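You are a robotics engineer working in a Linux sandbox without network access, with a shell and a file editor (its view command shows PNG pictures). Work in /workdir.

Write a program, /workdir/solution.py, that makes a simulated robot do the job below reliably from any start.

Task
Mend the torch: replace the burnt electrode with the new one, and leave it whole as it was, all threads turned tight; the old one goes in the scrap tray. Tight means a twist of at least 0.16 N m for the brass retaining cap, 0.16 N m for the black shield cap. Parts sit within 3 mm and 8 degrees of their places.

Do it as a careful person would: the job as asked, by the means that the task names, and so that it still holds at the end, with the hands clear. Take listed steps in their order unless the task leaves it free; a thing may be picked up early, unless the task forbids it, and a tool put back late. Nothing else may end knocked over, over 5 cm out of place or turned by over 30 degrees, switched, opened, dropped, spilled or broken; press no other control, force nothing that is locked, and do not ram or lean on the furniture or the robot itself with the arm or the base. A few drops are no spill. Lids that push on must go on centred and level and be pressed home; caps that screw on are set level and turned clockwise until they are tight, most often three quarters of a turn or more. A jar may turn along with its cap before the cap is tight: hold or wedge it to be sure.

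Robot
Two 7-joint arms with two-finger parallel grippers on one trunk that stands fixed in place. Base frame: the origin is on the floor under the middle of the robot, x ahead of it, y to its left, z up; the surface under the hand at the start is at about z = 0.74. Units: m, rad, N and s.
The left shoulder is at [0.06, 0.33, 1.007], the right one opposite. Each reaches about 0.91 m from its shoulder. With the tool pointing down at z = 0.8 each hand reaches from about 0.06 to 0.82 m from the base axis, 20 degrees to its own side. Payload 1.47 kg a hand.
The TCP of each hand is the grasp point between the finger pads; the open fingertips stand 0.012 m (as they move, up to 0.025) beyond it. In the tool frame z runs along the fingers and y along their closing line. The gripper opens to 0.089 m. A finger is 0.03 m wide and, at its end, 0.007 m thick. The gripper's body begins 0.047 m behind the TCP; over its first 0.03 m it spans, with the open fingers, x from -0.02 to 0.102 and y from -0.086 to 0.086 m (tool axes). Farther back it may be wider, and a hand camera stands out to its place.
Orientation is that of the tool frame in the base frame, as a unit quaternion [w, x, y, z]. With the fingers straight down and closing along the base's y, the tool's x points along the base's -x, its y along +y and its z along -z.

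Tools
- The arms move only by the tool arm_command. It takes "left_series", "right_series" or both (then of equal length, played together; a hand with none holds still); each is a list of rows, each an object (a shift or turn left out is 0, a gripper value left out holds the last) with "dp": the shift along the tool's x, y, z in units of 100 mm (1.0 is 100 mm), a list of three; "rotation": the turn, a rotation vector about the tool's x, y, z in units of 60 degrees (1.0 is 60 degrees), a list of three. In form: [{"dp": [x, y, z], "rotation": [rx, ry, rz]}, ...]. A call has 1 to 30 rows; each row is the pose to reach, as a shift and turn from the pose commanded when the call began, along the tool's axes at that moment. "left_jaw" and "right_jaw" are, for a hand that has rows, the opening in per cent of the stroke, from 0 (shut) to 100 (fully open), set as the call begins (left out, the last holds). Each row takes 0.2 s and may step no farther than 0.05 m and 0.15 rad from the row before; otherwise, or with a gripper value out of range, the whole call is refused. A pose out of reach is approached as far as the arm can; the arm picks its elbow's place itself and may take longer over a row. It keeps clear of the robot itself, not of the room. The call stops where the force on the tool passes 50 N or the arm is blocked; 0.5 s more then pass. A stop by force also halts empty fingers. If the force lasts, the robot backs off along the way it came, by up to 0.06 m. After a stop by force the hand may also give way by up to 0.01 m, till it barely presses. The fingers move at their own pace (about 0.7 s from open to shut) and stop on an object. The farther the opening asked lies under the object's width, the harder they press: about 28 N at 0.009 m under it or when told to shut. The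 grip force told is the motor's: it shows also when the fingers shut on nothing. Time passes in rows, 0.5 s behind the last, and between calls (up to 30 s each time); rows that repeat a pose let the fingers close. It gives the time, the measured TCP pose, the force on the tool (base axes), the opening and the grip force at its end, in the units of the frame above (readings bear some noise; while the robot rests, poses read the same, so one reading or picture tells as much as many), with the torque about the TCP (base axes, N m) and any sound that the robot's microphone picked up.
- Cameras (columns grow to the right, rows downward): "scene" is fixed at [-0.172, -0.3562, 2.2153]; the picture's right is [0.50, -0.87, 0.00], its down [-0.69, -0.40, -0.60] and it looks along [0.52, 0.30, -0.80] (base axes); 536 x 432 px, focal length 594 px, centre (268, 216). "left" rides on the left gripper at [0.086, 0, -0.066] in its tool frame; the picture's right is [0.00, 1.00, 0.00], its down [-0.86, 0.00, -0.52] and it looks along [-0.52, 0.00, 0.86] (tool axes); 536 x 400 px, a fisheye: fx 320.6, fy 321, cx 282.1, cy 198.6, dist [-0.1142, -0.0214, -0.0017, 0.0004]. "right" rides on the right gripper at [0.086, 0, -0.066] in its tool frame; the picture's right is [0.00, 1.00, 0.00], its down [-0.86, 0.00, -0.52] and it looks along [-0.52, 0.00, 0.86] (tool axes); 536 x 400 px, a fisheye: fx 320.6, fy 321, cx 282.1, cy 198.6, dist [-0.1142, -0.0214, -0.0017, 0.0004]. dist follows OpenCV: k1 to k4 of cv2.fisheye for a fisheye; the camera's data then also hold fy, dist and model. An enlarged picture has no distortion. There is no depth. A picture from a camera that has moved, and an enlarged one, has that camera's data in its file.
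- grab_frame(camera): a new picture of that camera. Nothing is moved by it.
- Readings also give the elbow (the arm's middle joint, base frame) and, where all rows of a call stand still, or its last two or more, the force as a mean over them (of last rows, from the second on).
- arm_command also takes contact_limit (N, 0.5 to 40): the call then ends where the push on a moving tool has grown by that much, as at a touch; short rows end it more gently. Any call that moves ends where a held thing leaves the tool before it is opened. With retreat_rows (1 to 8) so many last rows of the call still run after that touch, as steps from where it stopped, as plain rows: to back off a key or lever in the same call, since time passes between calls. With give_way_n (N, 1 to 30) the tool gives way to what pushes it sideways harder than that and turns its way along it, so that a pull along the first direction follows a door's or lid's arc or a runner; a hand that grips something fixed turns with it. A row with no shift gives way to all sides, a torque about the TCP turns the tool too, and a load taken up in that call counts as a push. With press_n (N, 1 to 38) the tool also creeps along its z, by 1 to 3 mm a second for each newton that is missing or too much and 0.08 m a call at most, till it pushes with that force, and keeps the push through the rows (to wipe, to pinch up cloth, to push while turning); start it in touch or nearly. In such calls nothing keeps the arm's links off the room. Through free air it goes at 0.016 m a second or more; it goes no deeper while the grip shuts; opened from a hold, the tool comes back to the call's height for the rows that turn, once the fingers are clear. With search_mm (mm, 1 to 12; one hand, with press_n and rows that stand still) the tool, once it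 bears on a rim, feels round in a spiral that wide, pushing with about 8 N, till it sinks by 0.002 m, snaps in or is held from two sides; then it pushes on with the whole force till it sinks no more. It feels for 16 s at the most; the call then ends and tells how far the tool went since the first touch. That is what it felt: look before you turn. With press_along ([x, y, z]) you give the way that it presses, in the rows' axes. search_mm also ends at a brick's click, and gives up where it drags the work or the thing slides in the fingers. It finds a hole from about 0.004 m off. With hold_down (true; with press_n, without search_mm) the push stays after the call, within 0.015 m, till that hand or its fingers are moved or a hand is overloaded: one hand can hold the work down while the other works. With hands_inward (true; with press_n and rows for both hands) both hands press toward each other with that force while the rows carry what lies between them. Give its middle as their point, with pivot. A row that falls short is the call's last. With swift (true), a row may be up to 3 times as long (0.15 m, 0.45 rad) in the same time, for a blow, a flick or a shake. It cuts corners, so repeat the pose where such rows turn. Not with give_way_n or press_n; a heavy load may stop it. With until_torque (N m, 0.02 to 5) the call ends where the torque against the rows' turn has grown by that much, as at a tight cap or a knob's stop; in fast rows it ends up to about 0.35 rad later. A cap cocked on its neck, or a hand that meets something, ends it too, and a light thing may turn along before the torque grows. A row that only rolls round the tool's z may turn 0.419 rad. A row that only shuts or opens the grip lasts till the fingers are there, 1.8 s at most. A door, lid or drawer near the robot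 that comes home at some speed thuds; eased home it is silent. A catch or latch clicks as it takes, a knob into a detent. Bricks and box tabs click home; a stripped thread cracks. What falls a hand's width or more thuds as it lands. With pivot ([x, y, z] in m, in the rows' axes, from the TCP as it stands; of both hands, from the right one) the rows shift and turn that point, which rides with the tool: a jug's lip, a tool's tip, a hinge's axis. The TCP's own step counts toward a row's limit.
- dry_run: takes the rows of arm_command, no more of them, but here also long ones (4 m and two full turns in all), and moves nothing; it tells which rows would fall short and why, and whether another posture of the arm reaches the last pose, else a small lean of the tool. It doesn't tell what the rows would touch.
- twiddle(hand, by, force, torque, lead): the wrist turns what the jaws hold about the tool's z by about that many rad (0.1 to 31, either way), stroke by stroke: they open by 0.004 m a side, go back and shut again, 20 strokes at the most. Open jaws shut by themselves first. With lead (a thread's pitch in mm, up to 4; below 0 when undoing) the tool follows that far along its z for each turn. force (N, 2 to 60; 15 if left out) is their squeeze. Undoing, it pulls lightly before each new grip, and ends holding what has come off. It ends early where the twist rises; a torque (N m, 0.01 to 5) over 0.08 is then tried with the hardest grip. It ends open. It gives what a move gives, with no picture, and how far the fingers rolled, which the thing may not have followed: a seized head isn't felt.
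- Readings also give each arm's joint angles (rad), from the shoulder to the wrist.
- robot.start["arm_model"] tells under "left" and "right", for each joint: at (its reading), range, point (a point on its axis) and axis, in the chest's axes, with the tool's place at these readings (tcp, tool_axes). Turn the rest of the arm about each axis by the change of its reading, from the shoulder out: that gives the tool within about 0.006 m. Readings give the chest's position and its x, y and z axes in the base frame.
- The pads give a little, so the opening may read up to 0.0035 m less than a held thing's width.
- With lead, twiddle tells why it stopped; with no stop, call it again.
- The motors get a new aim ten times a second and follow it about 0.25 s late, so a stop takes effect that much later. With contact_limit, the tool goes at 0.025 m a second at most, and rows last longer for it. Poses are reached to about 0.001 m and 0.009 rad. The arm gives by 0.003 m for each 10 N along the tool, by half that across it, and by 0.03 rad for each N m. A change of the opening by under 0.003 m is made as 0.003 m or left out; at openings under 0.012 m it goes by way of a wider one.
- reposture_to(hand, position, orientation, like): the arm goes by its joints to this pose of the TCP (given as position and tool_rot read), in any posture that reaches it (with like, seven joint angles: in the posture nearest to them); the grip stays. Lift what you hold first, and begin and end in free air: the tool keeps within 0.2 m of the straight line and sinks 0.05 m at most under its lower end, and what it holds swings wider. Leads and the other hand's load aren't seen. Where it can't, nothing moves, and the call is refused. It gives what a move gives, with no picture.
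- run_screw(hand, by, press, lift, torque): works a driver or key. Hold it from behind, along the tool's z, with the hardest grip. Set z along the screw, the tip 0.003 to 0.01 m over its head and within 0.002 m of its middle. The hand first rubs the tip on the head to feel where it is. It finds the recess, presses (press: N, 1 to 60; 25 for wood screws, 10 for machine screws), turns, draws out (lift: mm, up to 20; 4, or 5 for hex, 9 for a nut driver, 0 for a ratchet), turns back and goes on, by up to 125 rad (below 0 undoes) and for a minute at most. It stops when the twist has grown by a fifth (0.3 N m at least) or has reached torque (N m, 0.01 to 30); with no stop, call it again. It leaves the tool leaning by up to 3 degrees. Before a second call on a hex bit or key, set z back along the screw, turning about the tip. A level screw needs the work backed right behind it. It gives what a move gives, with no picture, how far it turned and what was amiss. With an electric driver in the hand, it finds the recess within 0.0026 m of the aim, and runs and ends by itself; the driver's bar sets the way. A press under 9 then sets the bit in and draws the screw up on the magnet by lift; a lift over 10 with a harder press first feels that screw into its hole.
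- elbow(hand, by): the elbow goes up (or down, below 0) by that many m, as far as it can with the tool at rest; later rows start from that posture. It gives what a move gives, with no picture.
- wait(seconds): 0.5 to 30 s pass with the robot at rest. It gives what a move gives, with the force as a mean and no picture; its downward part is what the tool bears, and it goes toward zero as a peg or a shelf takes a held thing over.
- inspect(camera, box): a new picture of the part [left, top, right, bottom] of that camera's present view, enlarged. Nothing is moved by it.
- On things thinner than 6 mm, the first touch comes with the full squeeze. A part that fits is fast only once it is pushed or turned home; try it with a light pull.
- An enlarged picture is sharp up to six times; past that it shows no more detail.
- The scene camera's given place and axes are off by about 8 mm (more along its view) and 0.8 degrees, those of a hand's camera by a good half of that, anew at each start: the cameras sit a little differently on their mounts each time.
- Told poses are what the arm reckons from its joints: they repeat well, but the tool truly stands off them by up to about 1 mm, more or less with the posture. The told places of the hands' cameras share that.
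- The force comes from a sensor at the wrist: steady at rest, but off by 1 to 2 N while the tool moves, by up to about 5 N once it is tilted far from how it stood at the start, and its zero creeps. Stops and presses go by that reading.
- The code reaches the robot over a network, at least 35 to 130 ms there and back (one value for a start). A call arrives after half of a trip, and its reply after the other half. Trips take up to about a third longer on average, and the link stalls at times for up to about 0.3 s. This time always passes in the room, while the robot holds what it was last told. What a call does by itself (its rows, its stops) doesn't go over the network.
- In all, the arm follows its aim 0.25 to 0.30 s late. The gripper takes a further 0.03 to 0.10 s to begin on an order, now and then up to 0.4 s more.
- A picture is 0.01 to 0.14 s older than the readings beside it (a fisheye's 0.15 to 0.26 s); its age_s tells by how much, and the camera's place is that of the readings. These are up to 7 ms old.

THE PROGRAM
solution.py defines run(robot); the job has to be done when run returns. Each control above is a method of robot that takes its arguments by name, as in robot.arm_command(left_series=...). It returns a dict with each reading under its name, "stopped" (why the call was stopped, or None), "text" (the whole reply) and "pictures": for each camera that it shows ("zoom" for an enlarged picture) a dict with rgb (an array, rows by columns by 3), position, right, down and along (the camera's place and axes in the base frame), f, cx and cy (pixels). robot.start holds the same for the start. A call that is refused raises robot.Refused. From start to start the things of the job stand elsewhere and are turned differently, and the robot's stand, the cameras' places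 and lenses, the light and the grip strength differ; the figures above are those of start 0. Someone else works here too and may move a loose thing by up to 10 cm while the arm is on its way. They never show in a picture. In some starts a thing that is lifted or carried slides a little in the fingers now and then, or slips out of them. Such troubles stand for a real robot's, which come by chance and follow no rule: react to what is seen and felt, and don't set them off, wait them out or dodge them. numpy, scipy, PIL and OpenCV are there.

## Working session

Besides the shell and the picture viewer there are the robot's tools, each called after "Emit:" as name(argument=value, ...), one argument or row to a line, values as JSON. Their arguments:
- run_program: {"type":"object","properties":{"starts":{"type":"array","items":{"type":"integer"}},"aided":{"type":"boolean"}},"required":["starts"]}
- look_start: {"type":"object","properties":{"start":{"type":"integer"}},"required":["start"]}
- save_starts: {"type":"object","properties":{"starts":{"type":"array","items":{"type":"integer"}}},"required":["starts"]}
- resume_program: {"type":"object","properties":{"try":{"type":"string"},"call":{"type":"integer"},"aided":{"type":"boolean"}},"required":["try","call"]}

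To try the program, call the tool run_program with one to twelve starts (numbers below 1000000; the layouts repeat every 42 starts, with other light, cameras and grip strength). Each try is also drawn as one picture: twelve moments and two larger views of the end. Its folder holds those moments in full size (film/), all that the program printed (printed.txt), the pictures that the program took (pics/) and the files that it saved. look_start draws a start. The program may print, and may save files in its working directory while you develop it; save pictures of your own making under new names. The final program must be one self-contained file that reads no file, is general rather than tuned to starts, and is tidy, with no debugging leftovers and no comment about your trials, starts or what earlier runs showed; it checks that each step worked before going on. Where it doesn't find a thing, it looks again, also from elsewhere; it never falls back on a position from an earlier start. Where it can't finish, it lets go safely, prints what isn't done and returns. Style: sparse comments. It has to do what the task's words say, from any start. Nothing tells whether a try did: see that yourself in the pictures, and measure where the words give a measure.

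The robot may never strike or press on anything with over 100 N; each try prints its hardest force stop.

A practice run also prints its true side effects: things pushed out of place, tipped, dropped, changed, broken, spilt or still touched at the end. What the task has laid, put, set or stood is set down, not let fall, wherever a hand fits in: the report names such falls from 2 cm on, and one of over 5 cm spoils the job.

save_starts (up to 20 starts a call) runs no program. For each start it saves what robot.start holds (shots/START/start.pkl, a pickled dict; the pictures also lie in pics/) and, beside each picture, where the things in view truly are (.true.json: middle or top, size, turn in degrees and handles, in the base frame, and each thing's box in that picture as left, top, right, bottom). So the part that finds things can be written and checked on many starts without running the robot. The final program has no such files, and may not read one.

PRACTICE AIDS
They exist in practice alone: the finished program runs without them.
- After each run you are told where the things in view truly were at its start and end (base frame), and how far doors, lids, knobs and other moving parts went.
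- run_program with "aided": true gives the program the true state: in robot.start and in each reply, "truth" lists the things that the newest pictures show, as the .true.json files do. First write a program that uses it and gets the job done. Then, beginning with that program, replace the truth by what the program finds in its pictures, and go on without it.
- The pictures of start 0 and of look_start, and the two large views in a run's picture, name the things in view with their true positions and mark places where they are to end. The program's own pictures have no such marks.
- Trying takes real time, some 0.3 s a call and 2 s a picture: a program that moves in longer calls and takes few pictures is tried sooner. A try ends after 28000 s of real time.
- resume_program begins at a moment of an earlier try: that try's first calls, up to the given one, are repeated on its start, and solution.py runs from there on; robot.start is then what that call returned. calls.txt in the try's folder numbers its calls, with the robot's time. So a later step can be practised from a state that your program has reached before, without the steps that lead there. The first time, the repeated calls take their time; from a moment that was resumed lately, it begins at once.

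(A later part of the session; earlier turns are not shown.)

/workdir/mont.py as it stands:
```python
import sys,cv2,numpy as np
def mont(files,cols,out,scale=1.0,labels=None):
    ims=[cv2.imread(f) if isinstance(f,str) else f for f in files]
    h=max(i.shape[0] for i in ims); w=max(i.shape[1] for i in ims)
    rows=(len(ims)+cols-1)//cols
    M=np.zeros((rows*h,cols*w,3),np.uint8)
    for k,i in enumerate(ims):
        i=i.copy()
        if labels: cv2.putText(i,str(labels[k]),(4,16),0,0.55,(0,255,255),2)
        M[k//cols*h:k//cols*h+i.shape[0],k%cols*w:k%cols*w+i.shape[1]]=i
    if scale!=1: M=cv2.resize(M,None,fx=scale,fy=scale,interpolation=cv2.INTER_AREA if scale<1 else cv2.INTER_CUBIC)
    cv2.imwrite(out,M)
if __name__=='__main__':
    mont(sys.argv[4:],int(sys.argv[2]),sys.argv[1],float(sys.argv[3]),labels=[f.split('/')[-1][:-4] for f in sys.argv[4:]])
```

View /workdir/v/a.png

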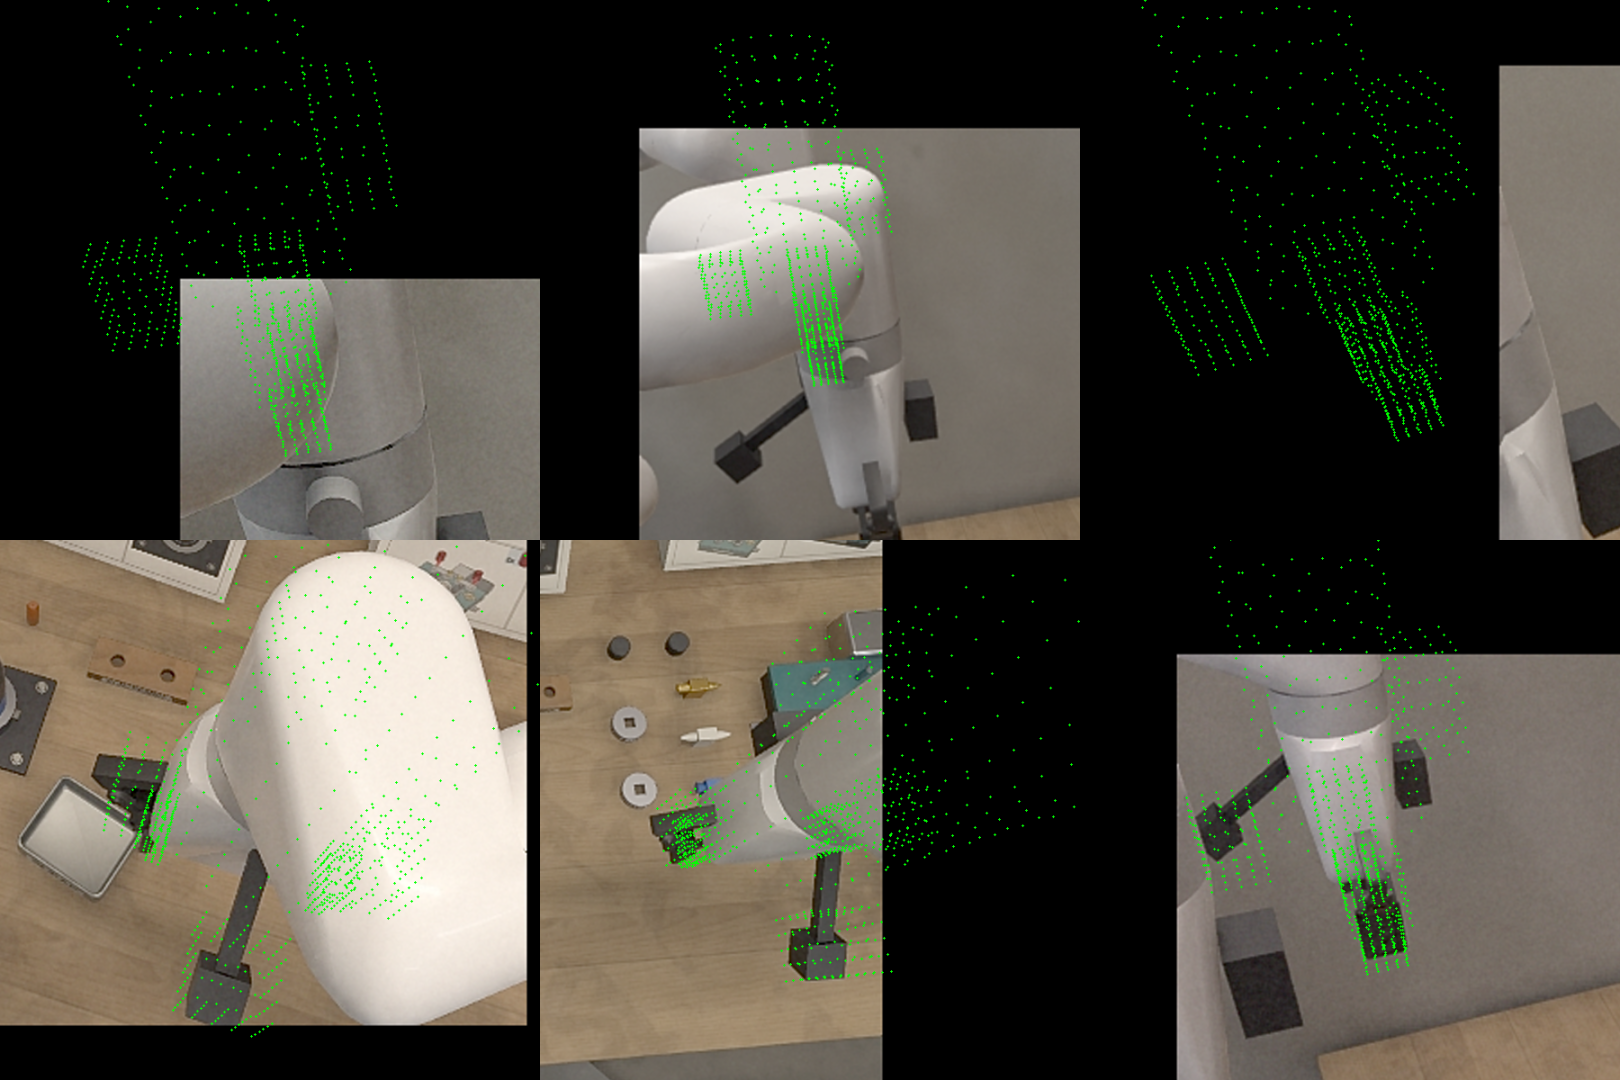

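View /workdir/v/b.png

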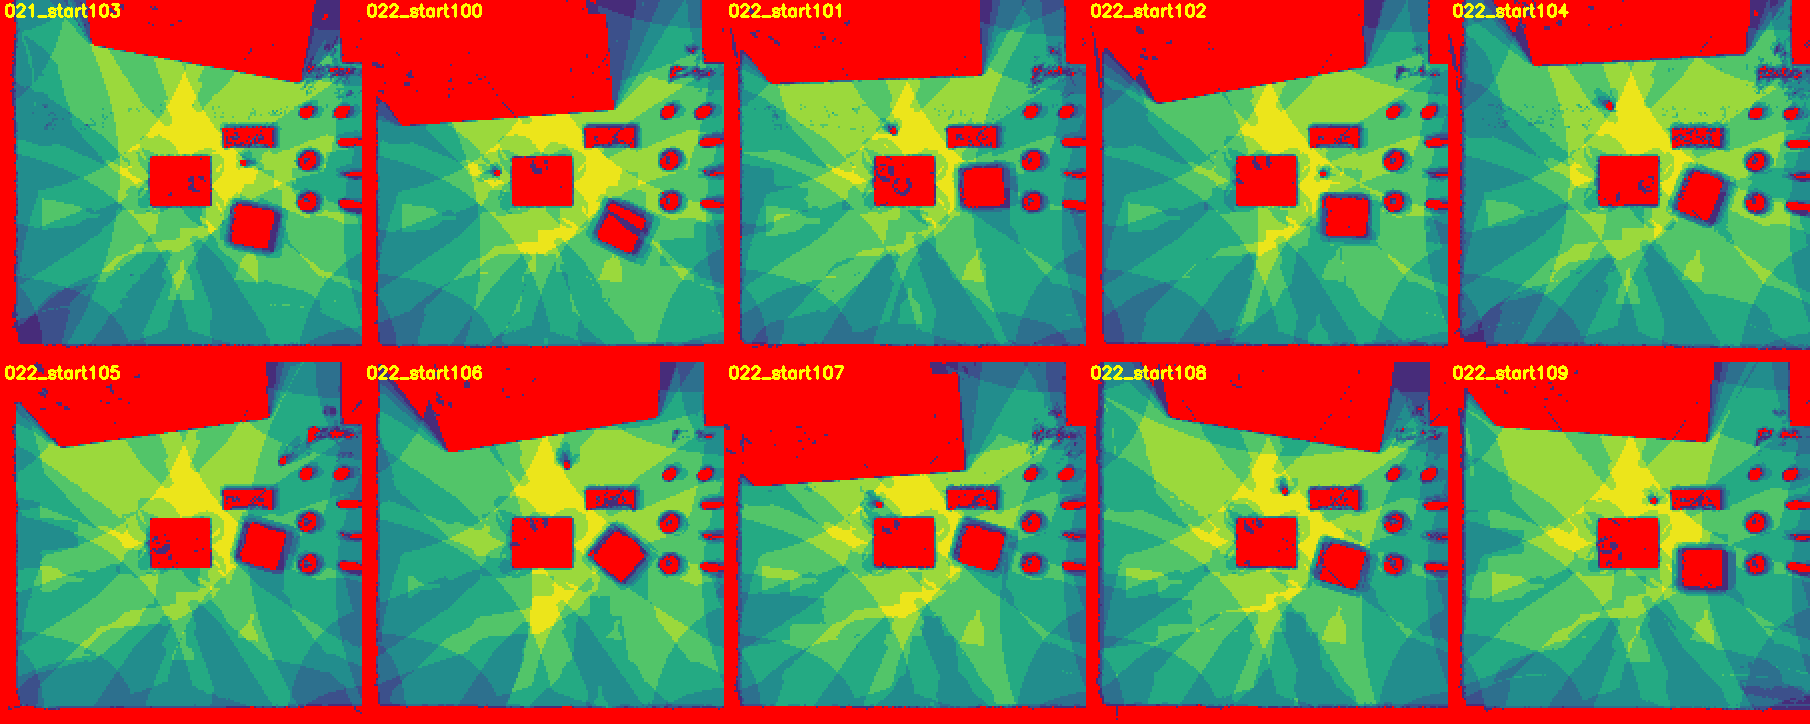

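```bash
cd /workdir && ls -la && cat motion.py
```

```text
total 160
drwxr-xr-x  7 agent agent  4096 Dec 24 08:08 .
drwxr-xr-x 22 root  root   4096 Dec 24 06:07 ..
-rw-r--r--  1 agent agent  9974 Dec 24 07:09 aided.py
-rw-r--r--  1 agent agent  3951 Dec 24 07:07 armlib.py
-rw-r--r--  1 agent agent  1803 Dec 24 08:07 ba.pkl
-rw-r--r--  1 agent agent  4006 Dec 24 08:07 ba.py
-rw-r--r--  1 agent agent  9451 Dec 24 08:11 core.py
-rw-r--r--  1 agent agent   606 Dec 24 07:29 devhead.py
-rw-r--r--  1 agent agent  4210 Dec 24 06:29 devlib.py
-rw-r--r--  1 agent agent  1445 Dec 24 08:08 dv.py
-rw-r--r--  1 agent agent  7714 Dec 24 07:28 gather.py
-rw-r--r--  1 agent agent   834 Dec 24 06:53 geo.py
-rw-r--r--  1 agent agent  1697 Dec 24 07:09 kin.py
-rw-r--r--  1 agent agent   867 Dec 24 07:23 layouts.py
-rwxr-xr-x  1 agent agent    42 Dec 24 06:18 mk.sh
-rw-r--r--  1 agent agent   774 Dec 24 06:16 mont.py
-rw-r--r--  1 agent agent  8257 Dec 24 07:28 motion.py
-rw-r--r--  1 agent agent  1761 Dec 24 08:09 mounts.pkl
drwxr-xr-x  2 agent agent  4096 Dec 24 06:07 pics
-rw-r--r--  1 agent agent   764 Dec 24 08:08 prof.py
drwxr-xr-x 36 agent agent  4096 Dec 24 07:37 runs
drwxr-xr-x 48 agent agent  4096 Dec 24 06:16 shots
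-rw-r--r--  1 agent agent   654 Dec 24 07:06 showlog.py
-rw-r--r--  1 agent agent 16577 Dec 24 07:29 solution.py
drwxr-xr-x  3 agent agent  4096 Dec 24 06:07 start0
-rw-r--r--  1 agent agent   926 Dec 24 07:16 t1.py
-rw-r--r--  1 agent agent   731 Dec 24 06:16 tools_list.py
drwxr-xr-x  2 agent agent  4096 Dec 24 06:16 v
import cv2
import numpy as np
from scipy.spatial.transform import Rotation

UP = np.array([0.0, 0.0, 1.0])
STROKE = 0.089


class Trouble(Exception):
    """The job cannot go on."""


def unit(v):
    return v / np.maximum(np.linalg.norm(v, axis=-1, keepdims=True), 1e-12)


def spin(rotvec):
    return cv2.Rodrigues(np.asarray(rotvec, float))[0]


def rotvec(matrix):
    return Rotation.from_matrix(matrix).as_rotvec()


def attitude(yaw, lean=0.0):
    """Tool axes. At yaw 0 the camera faces away from the robot; lean tips the fingers to the camera's side."""
    return spin(UP * np.radians(yaw)) @ spin([0, np.radians(lean), 0]) @ np.diag([-1.0, 1.0, -1.0])


class Arm:
    def __init__(self, robot, side):
        self.robot, self.side = robot, side
        self.model = robot.start["arm_model"][side]
        self.chest = np.array(robot.start["chest position"])
        self.shoulder = self.chest + self.model["point"][0]
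        self.wall = self.shoulder[1] + 0.165
        self.read(robot.start)
        self.aim_p, self.aim_R, self.doubt = self.p.copy(), self.R.copy(), 1.0

    def read(self, reply):
        def own(name):
            return np.array(reply[f"{self.side}_{name}"])

        self.p, self.R = own("position"), Rotation.from_quat(np.roll(own("tool_rot"), -1)).as_matrix()
        self.width, self.q = float(own("gripper_width")), own("joint angles")
        self.force, self.torque = own("force"), own("wrist_torque")
        self.reply = reply  # DEV

    def angles(self):
        """Commanded yaw, unwrapped by the wrist joint, and lean."""
        R = self.aim_R
        guess = 180 + np.degrees(self.q[6] - self.q[0] - self.q[2])
        yaw = np.degrees(np.arctan2(-R[0, 1], R[1, 1]))
        return guess + (yaw - guess + 180) % 360 - 180, np.degrees(np.arctan2(R[2, 0], -R[2, 2]))

    def chain(self, q):
        """Joint points with the TCP last, tool axes and Jacobian at the joint angles q."""
        points = self.chest + np.vstack([self.model["point"], self.model["tcp"]])
        axes = np.vstack([self.model["axis"], self.model["tool_axes"]])
        for i in range(7):
            turn = spin(unit(axes[i]) * (q[i] - self.model["at"][i]))
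            points[i + 1:] = (points[i + 1:] - points[i]) @ turn.T + points[i]
            axes[i + 1:] = axes[i + 1:] @ turn.T
        return points, axes[7:].T, np.vstack([np.cross(axes[:7], points[7] - points[:7]).T, axes[:7].T])

    def track(self, q, p, R):
        for _ in range(3):
            points, axes, J = self.chain(q)
            error = np.r_[p - points[7], rotvec(R @ axes.T)]
            q = q + J.T @ np.linalg.solve(J @ J.T + 1e-5 * np.eye(6), error)
        return q, points, np.linalg.norm(error)

    def rehearse(self, q, poses):
        """Whether the arm, moving its joints least, gets through the poses within reach and clear of the wall."""
        low, high = np.array(self.model["range"]).T
        allowed = max(self.wall - 0.165, self.chain(q)[0][3, 1] + 0.003)
        for p, R in poses:
            q, points, error = self.track(q, p, R)
            if error > 0.003 or q[3] < 0.65 or min((q - low).min(), (high - q).min()) < 0.08:
                return False
            if points[3, 1] > allowed or points[4:, 1].max() > self.wall - 0.11:
                return False
        return True

    def posture_for(self, poses):
        """Joint angles at the present pose from which the poses can be followed, or None."""
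        if self.rehearse(self.q, poses):
            return self.q
        for way in (-1, 1):
            q = self.q
            for step in range(1, 13):
                points, _, J = self.chain(q)
                idle = np.linalg.svd(J)[2][-1]
                idle *= way * np.sign(self.chain(q + 0.01 * idle)[0][3, 1] - points[3, 1])
                q, points, _ = self.track(q + 0.12 * idle, self.aim_p, self.aim_R)
                if way > 0 and points[3, 1] > self.wall - 0.165 or points[3, 1] < self.shoulder[1] - 0.2:
                    break
                if step % 3 == 0 and self.rehearse(q, poses):
                    return q
        return None

    def line(self, *stops, step=0.045):
        """Poses from the commanded one through stops given as (position, yaw, lean)."""
        p0, (yaw0, lean0), poses = self.aim_p, self.angles(), []
        for p, yaw, lean in stops:
            count = int(np.ceil(max(np.linalg.norm(p - p0) / step, np.hypot(yaw - yaw0, lean - lean0) / 7.2, 1)))
            for f in np.arange(1, count + 1) / count:
                poses.append((p0 + (p - p0) * f, attitude(yaw0 + (yaw - yaw0) * f, lean0 + (lean - lean0) * f)))
            p0, yaw0, lean0 = p, yaw, lean
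        return poses

    def send(self, steps, jaw=None, **options):
        rows = [{"dp": (shift * 10).tolist(), "rotation": (turn * 3 / np.pi).tolist()} for shift, turn in steps]
        if jaw is not None:
            options[self.side + "_jaw"] = float(np.clip(100 * jaw / STROKE, 0, 100))
        reply = self.robot.arm_command(**{self.side + "_series": rows}, **options)
        self.read(reply)
        stop, (shift, turn) = reply["stopped"], steps[-1]
        if stop and "row's line" in stop and shift.any() and np.linalg.norm(turn) < 0.02:
            way = unit(self.aim_R @ shift)
            self.aim_p, self.doubt = self.aim_p + way * (way @ (self.p - self.aim_p)), max(self.doubt, 0.4)
        elif stop or "press_n" in options:
            self.aim_p, self.aim_R, self.doubt = self.p.copy(), self.R.copy(), 1.0
        else:
            self.aim_p, self.aim_R = self.aim_p + self.aim_R @ shift, self.aim_R @ spin(turn)
        LOG(self, reply, options)  # DEV
        if stop and "blocked" in stop:
            raise Trouble("the arm is blocked")
        return stop

    def go(self, p, yaw=None, lean=None, jaw=None, step=0.045, **options):
        """Move on a straight line. Returns why the move was stopped, or None."""
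        yaw0, lean0 = self.angles()
        stop = (np.asarray(p, float), yaw0 if yaw is None else yaw, lean0 if lean is None else lean)
        poses = self.line(stop, step=step)
        while poses:
            batch, poses = poses[:22], poses[22:]
            if not poses and not options:
                batch += batch[-1:] * 2
            back = self.aim_R.T
            stopped = self.send([(back @ (q - self.aim_p), rotvec(back @ R)) for q, R in batch], jaw, **options)
            if stopped:
                return stopped
        # Rows count from the commanded pose, which isn't told: keep an estimate of it.
        if not options and np.linalg.norm(self.p - self.aim_p) < 0.003:
            gain = self.doubt / (self.doubt + 1)
            self.doubt = self.doubt * (1 - gain) + 0.01
            self.aim_p = self.aim_p + gain * (self.p - self.aim_p)
            self.aim_R = spin(gain * rotvec(self.R @ self.aim_R.T)) @ self.aim_R
        return None

    def repose(self, p, R, like):
        quaternion = np.roll(Rotation.from_matrix(R).as_quat(), 1)
        reply = self.robot.reposture_to(hand=self.side, position=p.tolist(), orientation=quaternion.tolist(),
                                        like=np.asarray(like).tolist())
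        self.read(reply)
        LOG(self, reply, {"like": like})  # DEV
        if reply["stopped"] or np.linalg.norm(self.p - p) > 0.005:
            self.aim_p, self.aim_R, self.doubt = self.p.copy(), self.R.copy(), 1.0
        else:
            self.aim_p, self.aim_R, self.doubt = p.copy(), R, 0.3

    def travel(self, p, yaw, lean=0.0, jaw=None, then=()):
        """Move through free air, first swinging the elbow if this move or those that follow need it."""
        like = self.posture_for(self.line((p, yaw, lean), *then))
        if like is None:
            raise Trouble("a place is out of reach")
        if like is not self.q:
            self.repose(self.aim_p, self.aim_R, like)
        return self.go(p, yaw, lean, jaw)

    def jaw(self, opening):
        return self.send([(np.zeros(3), np.zeros(3))], opening)

    def roll(self, degrees, rise=0.0, step=23.0, **options):
        count = max(int(np.ceil(abs(degrees) / step)), 1)
        shares = np.arange(1, count + 1) / count
        return self.send([(-UP * rise * f, -UP * np.radians(degrees) * f) for f in shares], **options)
```

```bash
cd /workdir && cat core.py prof.py devhead.py dv.py
```

```text
from motion import *


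class View:
    """A picture of the hand camera, with the camera's place corrected by mount (shift and turn in tool axes)."""

    def __init__(self, picture, tcp, tool, mount):
        self.picture, self.tcp, self.tool = picture, tcp, tool
        self.rgb = np.asarray(picture["rgb"])
        self.remount(mount)
        tones = cv2.GaussianBlur(np.log(self.rgb.astype(np.float32) + 12), (0, 0), 1.0 if "dist" in picture else 1.4)
        gx, gy = cv2.Sobel(tones, -1, 1, 0, scale=1 / 8), cv2.Sobel(tones, -1, 0, 1, scale=1 / 8)
        power = (gx * gx + gy * gy).sum(2)
        floor = power + 6 * np.median(power) + 2e-5
        self.edges = np.dstack([(gx * gx - gy * gy).sum(2) / floor, 2 * (gx * gy).sum(2) / floor, power])

    def remount(self, mount):
        self.mount = mount
        told = np.array([self.picture[name] for name in ("right", "down", "along")])
        self.axes = told @ self.tool @ spin(mount[3:]).T @ self.tool.T
        self.eye = self.picture["position"] + self.tool @ mount[:3]

    def project(self, points):
        picture, local = self.picture, (points - self.eye) @ self.axes.T
        if "dist" in picture:
            radius = np.maximum(np.hypot(local[..., 0], local[..., 1]), 1e-9)
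            angle = np.minimum(np.arctan2(radius, local[..., 2]), 1.35)
            scale = angle * np.polyval([*picture["dist"][::-1], 1], angle * angle) / radius
        else:
            scale = 1 / np.maximum(local[..., 2], 1e-3)
        return local[..., :2] * scale[..., None] * [picture["f"], picture.get("fy", picture["f"])] + [picture["cx"], picture["cy"]]

    def lines(self, points, tangents):
        """Pixels and picture normals of edge points."""
        pixels = self.project(points)
        along = unit(self.project(points + 2e-4 * tangents) - pixels)
        return pixels, along[..., ::-1] * [1, -1]


def sample(image, pixels):
    flat = pixels.reshape(-1, 2).astype(np.float32)
    flat = np.pad(flat, ((0, 1024 - len(flat) % 1024), (0, 0))).reshape(-1, 1024, 2)
    values = cv2.remap(image, flat, None, cv2.INTER_LINEAR).reshape(-1, *image.shape[2:])
    return values[:pixels.size // 2].reshape(*pixels.shape[:-1], *image.shape[2:])


def agreement(field, normals):
    """1 on a clear edge with that normal, -1 on one across it, 0 on plain ground."""
    nx, ny = normals[..., 0], normals[..., 1]
    return field[..., 0] * (nx * nx - ny * ny) + field[..., 1] * 2 * nx * ny


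def outline(stack, out, high, spacing):
    """Edges of turned bodies on one axis, seen from (out, 0, high): points, tangents and the body of each."""
    points, tangents, owners = [], [], []
    for owner, profile in enumerate(stack):
        steps = np.diff(profile, axis=0)
        normals = unit(steps[:, ::-1] * [1, -1])
        for i, (r, z) in enumerate(profile):
            count = 2 * max(int(np.pi * r / spacing), 3)
            angle = (np.arange(count) + 0.5) * 2 * np.pi / count
            faces = normals[max(i - 1, 0):i + 1]
            lit = faces[:, :1] * (out * np.cos(angle) - r) + faces[:, 1:] * (high - z) > 0
            angle = angle[lit.any(0) if len(faces) == 1 or faces[0] @ faces[1] < 0.92 else lit[0] != lit[1]]
            points.append(np.c_[r * np.cos(angle), r * np.sin(angle), 0 * angle + z])
            tangents.append(np.c_[-np.sin(angle), np.cos(angle), 0 * angle])
        for (r, z), step, (nr, nz) in zip(profile, steps, normals):
            cos = (r - nz * (high - z) / nr) / max(out, 1e-6) if nr > 0.1 else 2
            count = round(np.linalg.norm(step) / spacing)
            for sin in np.sqrt(1 - cos * cos) * np.array([-1, 1]) if abs(cos) < 1 and count else ():
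                rs, zs = ([r, z] + np.outer((np.arange(count) + 0.5) / count, step)).T
                points.append(np.c_[rs * cos, rs * sin, zs])
                tangents.append(np.tile(unit(np.array([step[0] * cos, step[0] * sin, step[1]])), (count, 1)))
        owners += [owner] * (sum(map(len, points)) - len(owners))
    points, tangents = np.vstack(points), np.vstack(tangents)
    rays = points + np.geomspace(5e-4, 0.09, 26)[:, None, None] * unit([out, 0, high] - points)
    radius, seen = np.hypot(rays[..., 0], rays[..., 1]), np.ones(len(points), bool)
    for profile in stack:
        seen &= (radius > np.interp(rays[..., 2], profile[:, 1], profile[:, 0], 0, 0) - 2e-4).all(0)
    return points[seen], tangents[seen], np.array(owners)[seen]


def frames(eye, feet, axes):
    """For bodies at feet along axes: their axes as rows, x toward the eye, and the eye's place in them."""
    high = ((eye - feet) * axes).sum(-1)
    across = eye - feet - high[..., None] * axes
    x = unit(across)
    return np.stack([x, np.cross(axes, x), axes], -2), np.linalg.norm(across, axis=-1), high


def snap(view, pixels, normals, width):
    """For each edge point, the way to the picture's edges near it and how well they back it."""
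    reach = np.arange(-np.ceil(3 * width) - 1, np.ceil(3 * width) + 2)
    field = sample(view.edges, pixels[:, None] + reach[:, None] * normals[:, None])
    before, here, after = (np.sqrt(field[:, s, 2]) for s in (slice(-2), slice(1, -1), slice(2, None)))
    peak = (here > before) & (here >= after)
    offset = reach[1:-1] + peak * 0.5 * (after - before) / np.maximum(2 * here - before - after, 1e-9)
    weight = peak * np.maximum(agreement(field[:, 1:-1], normals[:, None]), 0) ** 2 * np.exp(-0.5 * (offset / width) ** 2)
    total = weight.sum(1)
    return (weight * offset).sum(1) / (total + 1e-9), np.minimum(total, 1)


def edges_of(view, stack, foot, axis, spacing=0.001):
    frame, out, high = frames(view.eye, foot, axis)
    points, tangents, owners = outline(stack, out, high, spacing)
    pixels = view.project(foot + points @ frame)
    inside = ((pixels > 3) & (pixels < np.array(view.rgb.shape[1::-1]) - 4)).all(1)
    return foot + points[inside] @ frame, tangents[inside] @ frame, owners[inside]


def freedom(shifts=(), turns=(), mount=()):
    """Ways in which a fit may move a body or the camera, each as long as it is likely to go."""
    rows = [np.r_[s, np.zeros(9)] for s in shifts] + [np.r_[np.zeros(3), t, np.zeros(6)] for t in turns]
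    return np.array(rows + [np.r_[np.zeros(6), m] for m in mount])


def fit(views, stack, foot, axis, ways, widths=(8, 8, 5, 5, 3, 3, 2, 2)):
    """Lay the outline on the pictures' edges. Returns foot, axis and the share of each body's edges found."""
    amount, mount = np.zeros(len(ways)), views[0].mount
    for width in (*widths, 2):
        change = amount @ ways
        at, along = foot + change[:3], spin(change[3:6]) @ axis
        normal_matrix, pull, found, total = np.eye(len(ways)), -amount, np.zeros(len(stack)), np.zeros(len(stack))
        for view in views:
            view.remount(mount + change[6:])
            points, tangents, owners = edges_of(view, stack, at, along)
            pixels, normals = view.lines(points, tangents)
            gap, weight = snap(view, pixels, normals, width)
            slope = np.stack([((view.project(points + e) - pixels) * normals).sum(1) for e in 1e-5 * np.eye(3)], 1) * 1e5
            J = np.c_[slope, np.cross(points - at, slope),
                      -slope @ view.tool, -np.cross(points - view.eye, slope) @ view.tool] @ ways.T
            weighted = J.T * weight / max(width, 3) ** 2
            normal_matrix, pull = normal_matrix + weighted @ J, pull + weighted @ gap
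            found += np.bincount(owners, weight, len(stack))
            total += np.bincount(owners, None, len(stack))
        amount = amount + np.linalg.solve(normal_matrix, pull)
    return at, along, found / np.maximum(total, 20)


def rank(view, stack, feet, axes, blur, spacing=0.003):
    """How well the picture's edges back each of many poses."""
    field = cv2.GaussianBlur(view.edges[..., :2], (0, 0), blur)
    frame, out, high = frames(view.eye, feet, np.broadcast_to(axes, feet.shape))
    groups, scores = np.round(np.arctan2(out, high) / 0.1), np.zeros(len(feet))
    for group in np.unique(groups):
        members = np.flatnonzero(groups == group)
        points, tangents, _ = outline(stack, out[members].mean(), high[members].mean(), spacing)
        for some in np.array_split(members, 1 + len(members) // 2000):
            pixels, normals = view.lines(feet[some, None] + points @ frame[some], tangents @ frame[some])
            scores[some] = agreement(sample(field, pixels), normals).mean(1)
    return scores


def box(x, y, z, step=0.008):
    sides = [np.linspace(low, high, int((high - low) / step) + 2) for low, high in (x, y, z)]
    points = np.stack(np.meshgrid(*sides), -1).reshape(-1, 3)
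    return points[((points == points.min(0)) | (points == points.max(0))).any(1)]


def hand_points(opening):
    """Points on the outside of the hand, in tool axes."""
    half = opening / 2
    finger = np.vstack([box((-0.015, 0.015), (half, half + 0.008), (0.005, 0.025)),
                        box((-0.015, 0.015), (half, half + 0.016), (-0.02, 0.005)),
                        box((-0.02, 0.02), (half + 0.005, half + 0.035), (-0.077, -0.025), 0.012)])
    wrist = [(0.05 * np.cos(a), 0.055 * np.sin(a), -z) for a in np.arange(16) * np.pi / 8 for z in np.arange(0.075, 0.3, 0.02)]
    return np.vstack([finger, finger * [1, -1, 1], wrist,
                      box((0.065, 0.104), (-0.02, 0.02), (-0.1, -0.047), 0.012),
                      box((-0.085, -0.045), (-0.025, 0.025), (-0.19, -0.12), 0.02)])
import numpy as np
PROF=dict(
 body=[(33,8),(33,28),(24,28),(24,52),(20,52),(20,61),(19,62.3),(12.8,62.3),(12.8,73),(12,74),(9.55,74),(9.55,81.2),(6.4,81.2)],
 new=[(6,0),(6,31.8),(4.2,36),(1.1,36)],
 nozzle=[(10,0),(12.5,0),(12.5,16),(9.8,16),(9.8,37),(4,46),(0.7,46)],
 brass=[(12.7,0),(16.85,0),(16.85,31),(10.2,31)],
 shield=[(10.3,0),(16.5,0),(16.5,9),(13.2,9),(13.2,19),(6.5,31),(2.4,31)],
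 cap=[(20,0),(24,0),(24,34),(22.2,47),(19,54),(13.6,54)])
PROF={k:np.array(v,float)/1000 for k,v in PROF.items()}; PROF['old']=PROF['new']
SEAT=dict(body=0,cap=.053,shield=.094,brass=.063,nozzle=.074,old=.074,new=.074)
NAME=dict(cap='black shield cap',shield='torch shield',brass='brass retaining cap',nozzle='copper nozzle',old='burnt electrode',new='new electrode')
import pickle
REC=dict(log=[],pics=[],truth={},held=None)
def LOG(s,r,kw):
    REC['log'].append(dict(t=r['t'],p=s.p,R=s.R,w=s.width,F=s.force,T=s.torque,stop=r['stopped'],held=REC['held'],q=s.q,elbow=r[s.side+'_elbow'],aim=s.aim_p,kw=kw,text=[l for l in r['text'].split('\n') if not l.startswith(('left','right','chest','t:','stopped'))]))
def PIC(s,tag,r,pic):
    t={x['name']:x for x in r.get('truth',[])}; REC['truth'].update(t)
    REC['pics'].append(dict(tag=tag,pic=pic,p=s.p,R=s.R,w=s.width,truth=t,held=REC['held'],n=len(REC['log']))); return t
def SAVE(): pickle.dump(REC,open('data.pkl','wb'))
import pickle,glob,numpy as np,cv2
from core import *
from prof import *
from mont import mont
np.set_printoptions(precision=3, suppress=True, linewidth=220)
def L(r): return pickle.load(open(glob.glob(f'runs/{r}')[-1]+'/data.pkl','rb'))
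def V(p,m=np.zeros(6)): return View(p['pic'],p['p'],p['R'],m)
def torchxy(D):
    for p in D['pics']:
        if NAME['cap'] in p['truth']: return np.array([*p['truth'][NAME['cap']]['centre'][:2],.74])
def stack(names,P=None): return [(P or PROF)[n]+[0,SEAT[n]] for n in names]
def edges(v,st,foot,axis=UP,sp=0.001):
    F,out,high=frames(v.eye,foot,axis); pts,tan,own=outline(st,out,high,sp); return foot+pts@F,tan@F,own
def draw(v,pts,img=None,col=(0,255,0),gamma=0.6):
    if img is None: img=((v.rgb[:,:,::-1]/255.)**gamma*255).astype(np.uint8).copy()
    for u in v.project(pts): cv2.circle(img,tuple(np.round(u*16).astype(int).tolist()),12,col,-1,cv2.LINE_AA,4)
    return img
RUNS=['021_start103']+['022_start%d'%s for s in(100,101,102,104,105,106,107,108,109,116)]
def grid(r,s,c=(0,0,0)):
    a=np.arange(-r,r+s/2,s); X,Y=np.meshgrid(a,a,indexing='ij'); return np.dstack([X,Y,0*X]).reshape(-1,3)+c
def calib(D,T=None):
    T=torchxy(D) if T is None else T; vs=[V(p) for p in D['pics'] if p['tag']=='cal']
    f,_,s=fit(vs,stack(['body','cap','shield']),T,UP,freedom(np.eye(3)[:2]*.005,mount=np.diag([.003]*3+[.004,.004,.0015])),(40,40,30,30,20,20,12,12,8,8,5,5,3,3,2,2))
    return vs[0].mount,f,s
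```

```bash
cd /workdir && cat gather.py; ls v | head -100; ls runs
```

```text
np.set_printoptions(precision=4, suppress=True, linewidth=200)
NAME=dict(cap='black shield cap',shield='torch shield',brass='brass retaining cap',nozzle='copper nozzle',old='burnt electrode',new='new electrode')
SEAT=dict(cap=.793,shield=.834,brass=.803,nozzle=.814,old=.814,new=.814)
GRIP=dict(cap=.033,shield=.027,brass=.031,nozzle=.044,old=.039,new=.039)
HIGH=dict(cap=.054,shield=.031,brass=.031,nozzle=.046,old=.036,new=.036)
WIDE=dict(cap=.048,shield=.033,brass=.034,nozzle=.02,old=.012,new=.012)
class Lost(Exception): pass
def job(robot,a):
    def shot(tag,P=None,half=60):
        if P is None: r=robot.grab_frame(camera='left'); pic=r['pictures']['left']
        else:
            pic=dict(robot.start['pictures']['left']); d=a.R.T@(np.array(P)-a.p)-[0.086,0,-0.066]
            x,y,z=d[1],d@[-.856,0,-.517],d@[-.517,0,.856]; rr=np.hypot(x,y); th=np.arctan2(rr,z); k=pic['dist']; td=th*(1+k[0]*th**2+k[1]*th**4)
            u,v=pic['cx']+pic['f']*td*x/rr,pic['cy']+pic['f']*td*y/rr
            r=robot.inspect(camera='left',box=[int(max(0,u-half)),int(max(0,v-half)),int(min(535,u+half)),int(min(399,v+half))]); pic=r['pictures']['zoom']
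        return PIC(a,tag,r,pic)
    a.shot=shot
    PIC(a,'start',robot.start,robot.start['pictures']['left'])
    right=Arm(robot,'right'); S=right.shoulder; az=np.arctan2(*(right.p-S)[1::-1])+0.6; st=[]
    for f in np.arange(1,15)/14:
        st.append((right.R.T@(S+spin(UP*-az*f)@(right.p-S)-right.p),right.R.T@UP*-az*f))
    right.send(st)
    y0=90 if a.q[6]<0 else 270
    a.repose(np.array([0.56,0.15,1.05]),attitude(y0),[.345,.2,0,1.8,0,1.1,np.radians(y0)+.345-np.pi]); a.jaw(0); shot('survey')
    a.travel(np.array([0.58,0.15,1.0]),180,28); shot('survey'); t=REC['truth']
    T=np.array([*t[NAME['cap']]['centre'][:2],0.]); a.wall=T[1]+.335
    a.travel(T+[0.04,-0.18,0.97],170,28); shot('survey')
    a.travel(T+[-0.08,-0.12,0.99],90,15); shot('survey')
    for yaw,z,off in((45,.9,0),(135,.93,0.02),(225,.9,0),(315,.93,0.02)):
        a.travel(T+[0,0,z]+attitude(yaw)[:,1]*off,yaw,jaw=0.04); shot('ring'); shot('cal',T+[0,0,.81],95)
    E=np.array(t[NAME['new']]['centre']); Y=np.array(t['scrap tray']['centre'])
    cands=[T+[dx,dy,0.74] for dx,dy in((-.11,.11),(-.11,.035),(-.11,-.04),(-.03,.125),(-.11,-.115),(-.185,.0),(-.185,.075),(-.185,-.075),(.045,.125),(-.185,.15))]
    spots=[c for c in cands if np.hypot(*(c-E)[:2])>0.07 and np.hypot(*(c-Y)[:2])>0.11]
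    at={}; Z=0.91
    def look(n,tag,P,half=70):
        x=shot(tag,P,half).get(NAME[n]); return x
    def held(n,tag):
        x=look(n,tag,a.p+a.R[:,2]*(GRIP[n]-HIGH[n]/2),95 if n=='cap' else 70)
        if a.width<WIDE[n]-0.006: raise Lost(n)
        if x:
            d=a.R.T@(np.array(x['centre'])-a.p)-[0,0,GRIP[n]-HIGH[n]/2]
            if np.abs(d).max()>0.0018 or x['tilt']>1: print('SLID',n,tag,len(REC['pics'])-1,d,x['tilt'],a.width)
    def unscrew(n,pitch=0.0015):
        z=SEAT[n]+GRIP[n]; a.travel(T+UP*Z,20,jaw=WIDE[n]+0.016); a.go(T+UP*z)
        for k in range(8):
            a.jaw(0); a.roll(300,pitch*300/360); z+=pitch*300/360
            if k>=2 and not a.go(a.aim_p+UP*0.005,step=0.003,contact_limit=5): break
            a.go(T+UP*z,jaw=WIDE[n]+0.012); a.roll(-300)
        if k!=3: print(n,'off after',k+1)
        REC['held']=n; a.go(T+UP*Z,step=0.015); held(n,'held'); a.roll(-230)
    def take(n):
        a.travel(T+UP*Z,90,jaw=WIDE[n]+0.016); shot('torch_'+n,T+UP*0.83,70); a.go(T+UP*(SEAT[n]+GRIP[n])); a.jaw(0); REC['held']=n
        a.go(T+UP*Z,step=0.015)
    def put(n,P,yaw=90,lean=0):
        held(n,'held'); a.travel(np.array([P[0],P[1],Z]),yaw,lean); shot('spot'); held(n,'held'); a.go(P+UP*(GRIP[n]+0.015))
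        a.go(P+UP*(GRIP[n]-0.015),step=0.004,contact_limit=3); held(n,'down'); REC['held']=None; a.jaw(WIDE[n]+0.014)
        a.go(P+UP*(HIGH[n]+0.045)); shot('table_'+n,P+UP*HIGH[n]/2,70); a.go([P[0],P[1],Z]); at[n]=P
    def pick(n,yaw=90,lean=0):
        P=at[n]
        for k in range(4):
            a.go([*a.aim_p[:2],Z]); a.travel(np.array([P[0],P[1],Z]),yaw,lean,jaw=WIDE[n]+0.02); t=shot('wide'); t=t.get(NAME[n]) or REC['truth'][NAME[n]]
            if t['tilt']>10: raise Lost(f'{n} lies {t}')
            Q=np.array([*t['centre'][:2],0.74]); far=np.linalg.norm(Q-P); P=Q
            if far>0.004: print('MOVED',n,'wide',far); continue
            for h,tag in((HIGH[n]+0.045,'table_'),(GRIP[n],'between_')):
                a.go(P+UP*h); t=look(n,tag+n,P+UP*HIGH[n]/2) or shot('wide')[NAME[n]]; Q=np.array([*t['centre'][:2],0.74]); far=np.linalg.norm(Q-P); P=Q
                if far>0.004: print('MOVED',n,tag,far); break
            else: break
        a.jaw(0); REC['held']=n; held(n,'held'); a.go([P[0],P[1],Z],step=0.03)
    def fetch(n,yaw=90):
        pick(n,yaw); held(n,'held'); a.travel(T+UP*Z,90); held(n,'over')
        a.go(T+UP*(SEAT[n]+GRIP[n]-0.002),step=0.004,contact_limit=4); print(n,'rests',(a.p[2]-GRIP[n]-SEAT[n]).round(4),a.force); held(n,'in')
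    def screw(n):
        REC['held']=None; z=a.aim_p[2]; a.jaw(WIDE[n]+0.012); a.roll(230)
        for k in range(9):
            a.go(T+UP*z,320,0); a.jaw(0); z0=a.p[2]
            stop=a.roll(-300,step=15,press_n=4,until_torque=0.12)
            if stop: break
            z=max(a.p[2],SEAT[n]+GRIP[n]); a.jaw(WIDE[n]+0.012); a.roll(320-a.angles()[0])
        print(n,k,'yaw %.0f'%a.angles()[0],a.torque,(stop or '')[:60])
        a.jaw(WIDE[n]+0.012); a.roll(150-a.angles()[0]); a.go(T+UP*(SEAT[n]+GRIP[n]),150,0); a.jaw(0); out=[]
        for k in range(12):
            a.roll(-2); out.append(a.torque[2])
            if a.torque[2]>0.27: break
        print(n,'torques',np.array(out))
    def leave(n): REC['held']=None; a.jaw(WIDE[n]+0.014); a.go(T+UP*Z); a.go(T+UP*Z,90); shot('torch_'+n,T+UP*0.83,70)
    unscrew('cap'); put('cap',spots.pop(0)); take('shield'); put('shield',spots.pop(0))
    unscrew('brass'); put('brass',spots.pop(0)); take('nozzle'); put('nozzle',spots.pop(0))
    take('old')
    for k in range(3):
        a.travel(Y*[1,1,0]+[0,0,Z+.03],90); Q=np.array(shot('tray')['scrap tray']['centre']); far=np.linalg.norm(Q-Y); Y=Q
        if far<.004: break
        print('MOVED tray',far)
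    put('old',Y*[1,1,0]+UP*0.744)
    a.travel(T+UP*Z,90); shot('torch_bare',T+UP*0.81,70)
    at['new']=E*[1,1,0]+UP*0.74; az=np.degrees(np.arctan2(*(E-T)[1::-1])); yaw=np.clip((az+180)%360,30,310)
    if a.posture_for(a.line((at['new']*[1,1,0]+UP*Z,yaw,0))) is None:
        yaw=180+np.degrees(np.arctan2(*(E-a.shoulder)[1::-1]))
        lean=next(l for l in(20,30,40,50,55) if a.posture_for(a.line((at['new']*[1,1,0]+UP*Z,yaw,l),(at['new']+UP*.039,yaw,l))) is not None); print('lean',lean)
        pick('new',yaw,lean); put('new',spots.pop(0),180,lean); yaw=90
    fetch('new',yaw); leave('new')
    for n in('nozzle','brass','shield','cap'):
        fetch(n)
        if n in('brass','cap'): screw(n)
        leave(n)
def run(robot):
    a=Arm(robot,'left')
    try: job(robot,a)
    except Exception as e:
        print('FAIL',repr(e),len(REC['log'])); a.shot('fail')
        try:
            P=a.aim_p.copy(); a.go([P[0],P[1],0.97]); a.travel(np.array([P[0]+.02,P[1],0.97]),170,28); a.shot('fail'); a.travel(np.array([P[0],P[1]-.05,0.97]),90,15); a.shot('fail')
            print([(n,x['centre'],x['tilt']) for n,x in REC['truth'].items() if n in NAME.values()])
        except Exception as e: print(repr(e))
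    for i,l in enumerate(REC['log']):
        x=[t for t in l['text'] if 'heard' in t or 'leant' in t]
        if x or 'left the tool' in (l['stop'] or ''): print(i,l['t'],l['p'],l['held'],x,l['stop'])
    print('reposes',sum('like' in l['kw'] for l in REC['log']),'elbow max',max(l['elbow'][1] for l in REC['log'][2:]))
    SAVE()
a.png
b.png
002_start1
005_start1
006_start1
007_start1
008_start1
009_start1
010_start1
011_start1
012_start1
013_start1
014_start1
015_start6
016_start23
017_start11
017_start17
017_start4
018_start28
019_start11
019_start17
020_start100
020_start101
020_start102
020_start103
021_start103
022_start100
022_start101
022_start102
022_start104
022_start105
022_start106
022_start107
022_start108
022_start109
022_start116
```

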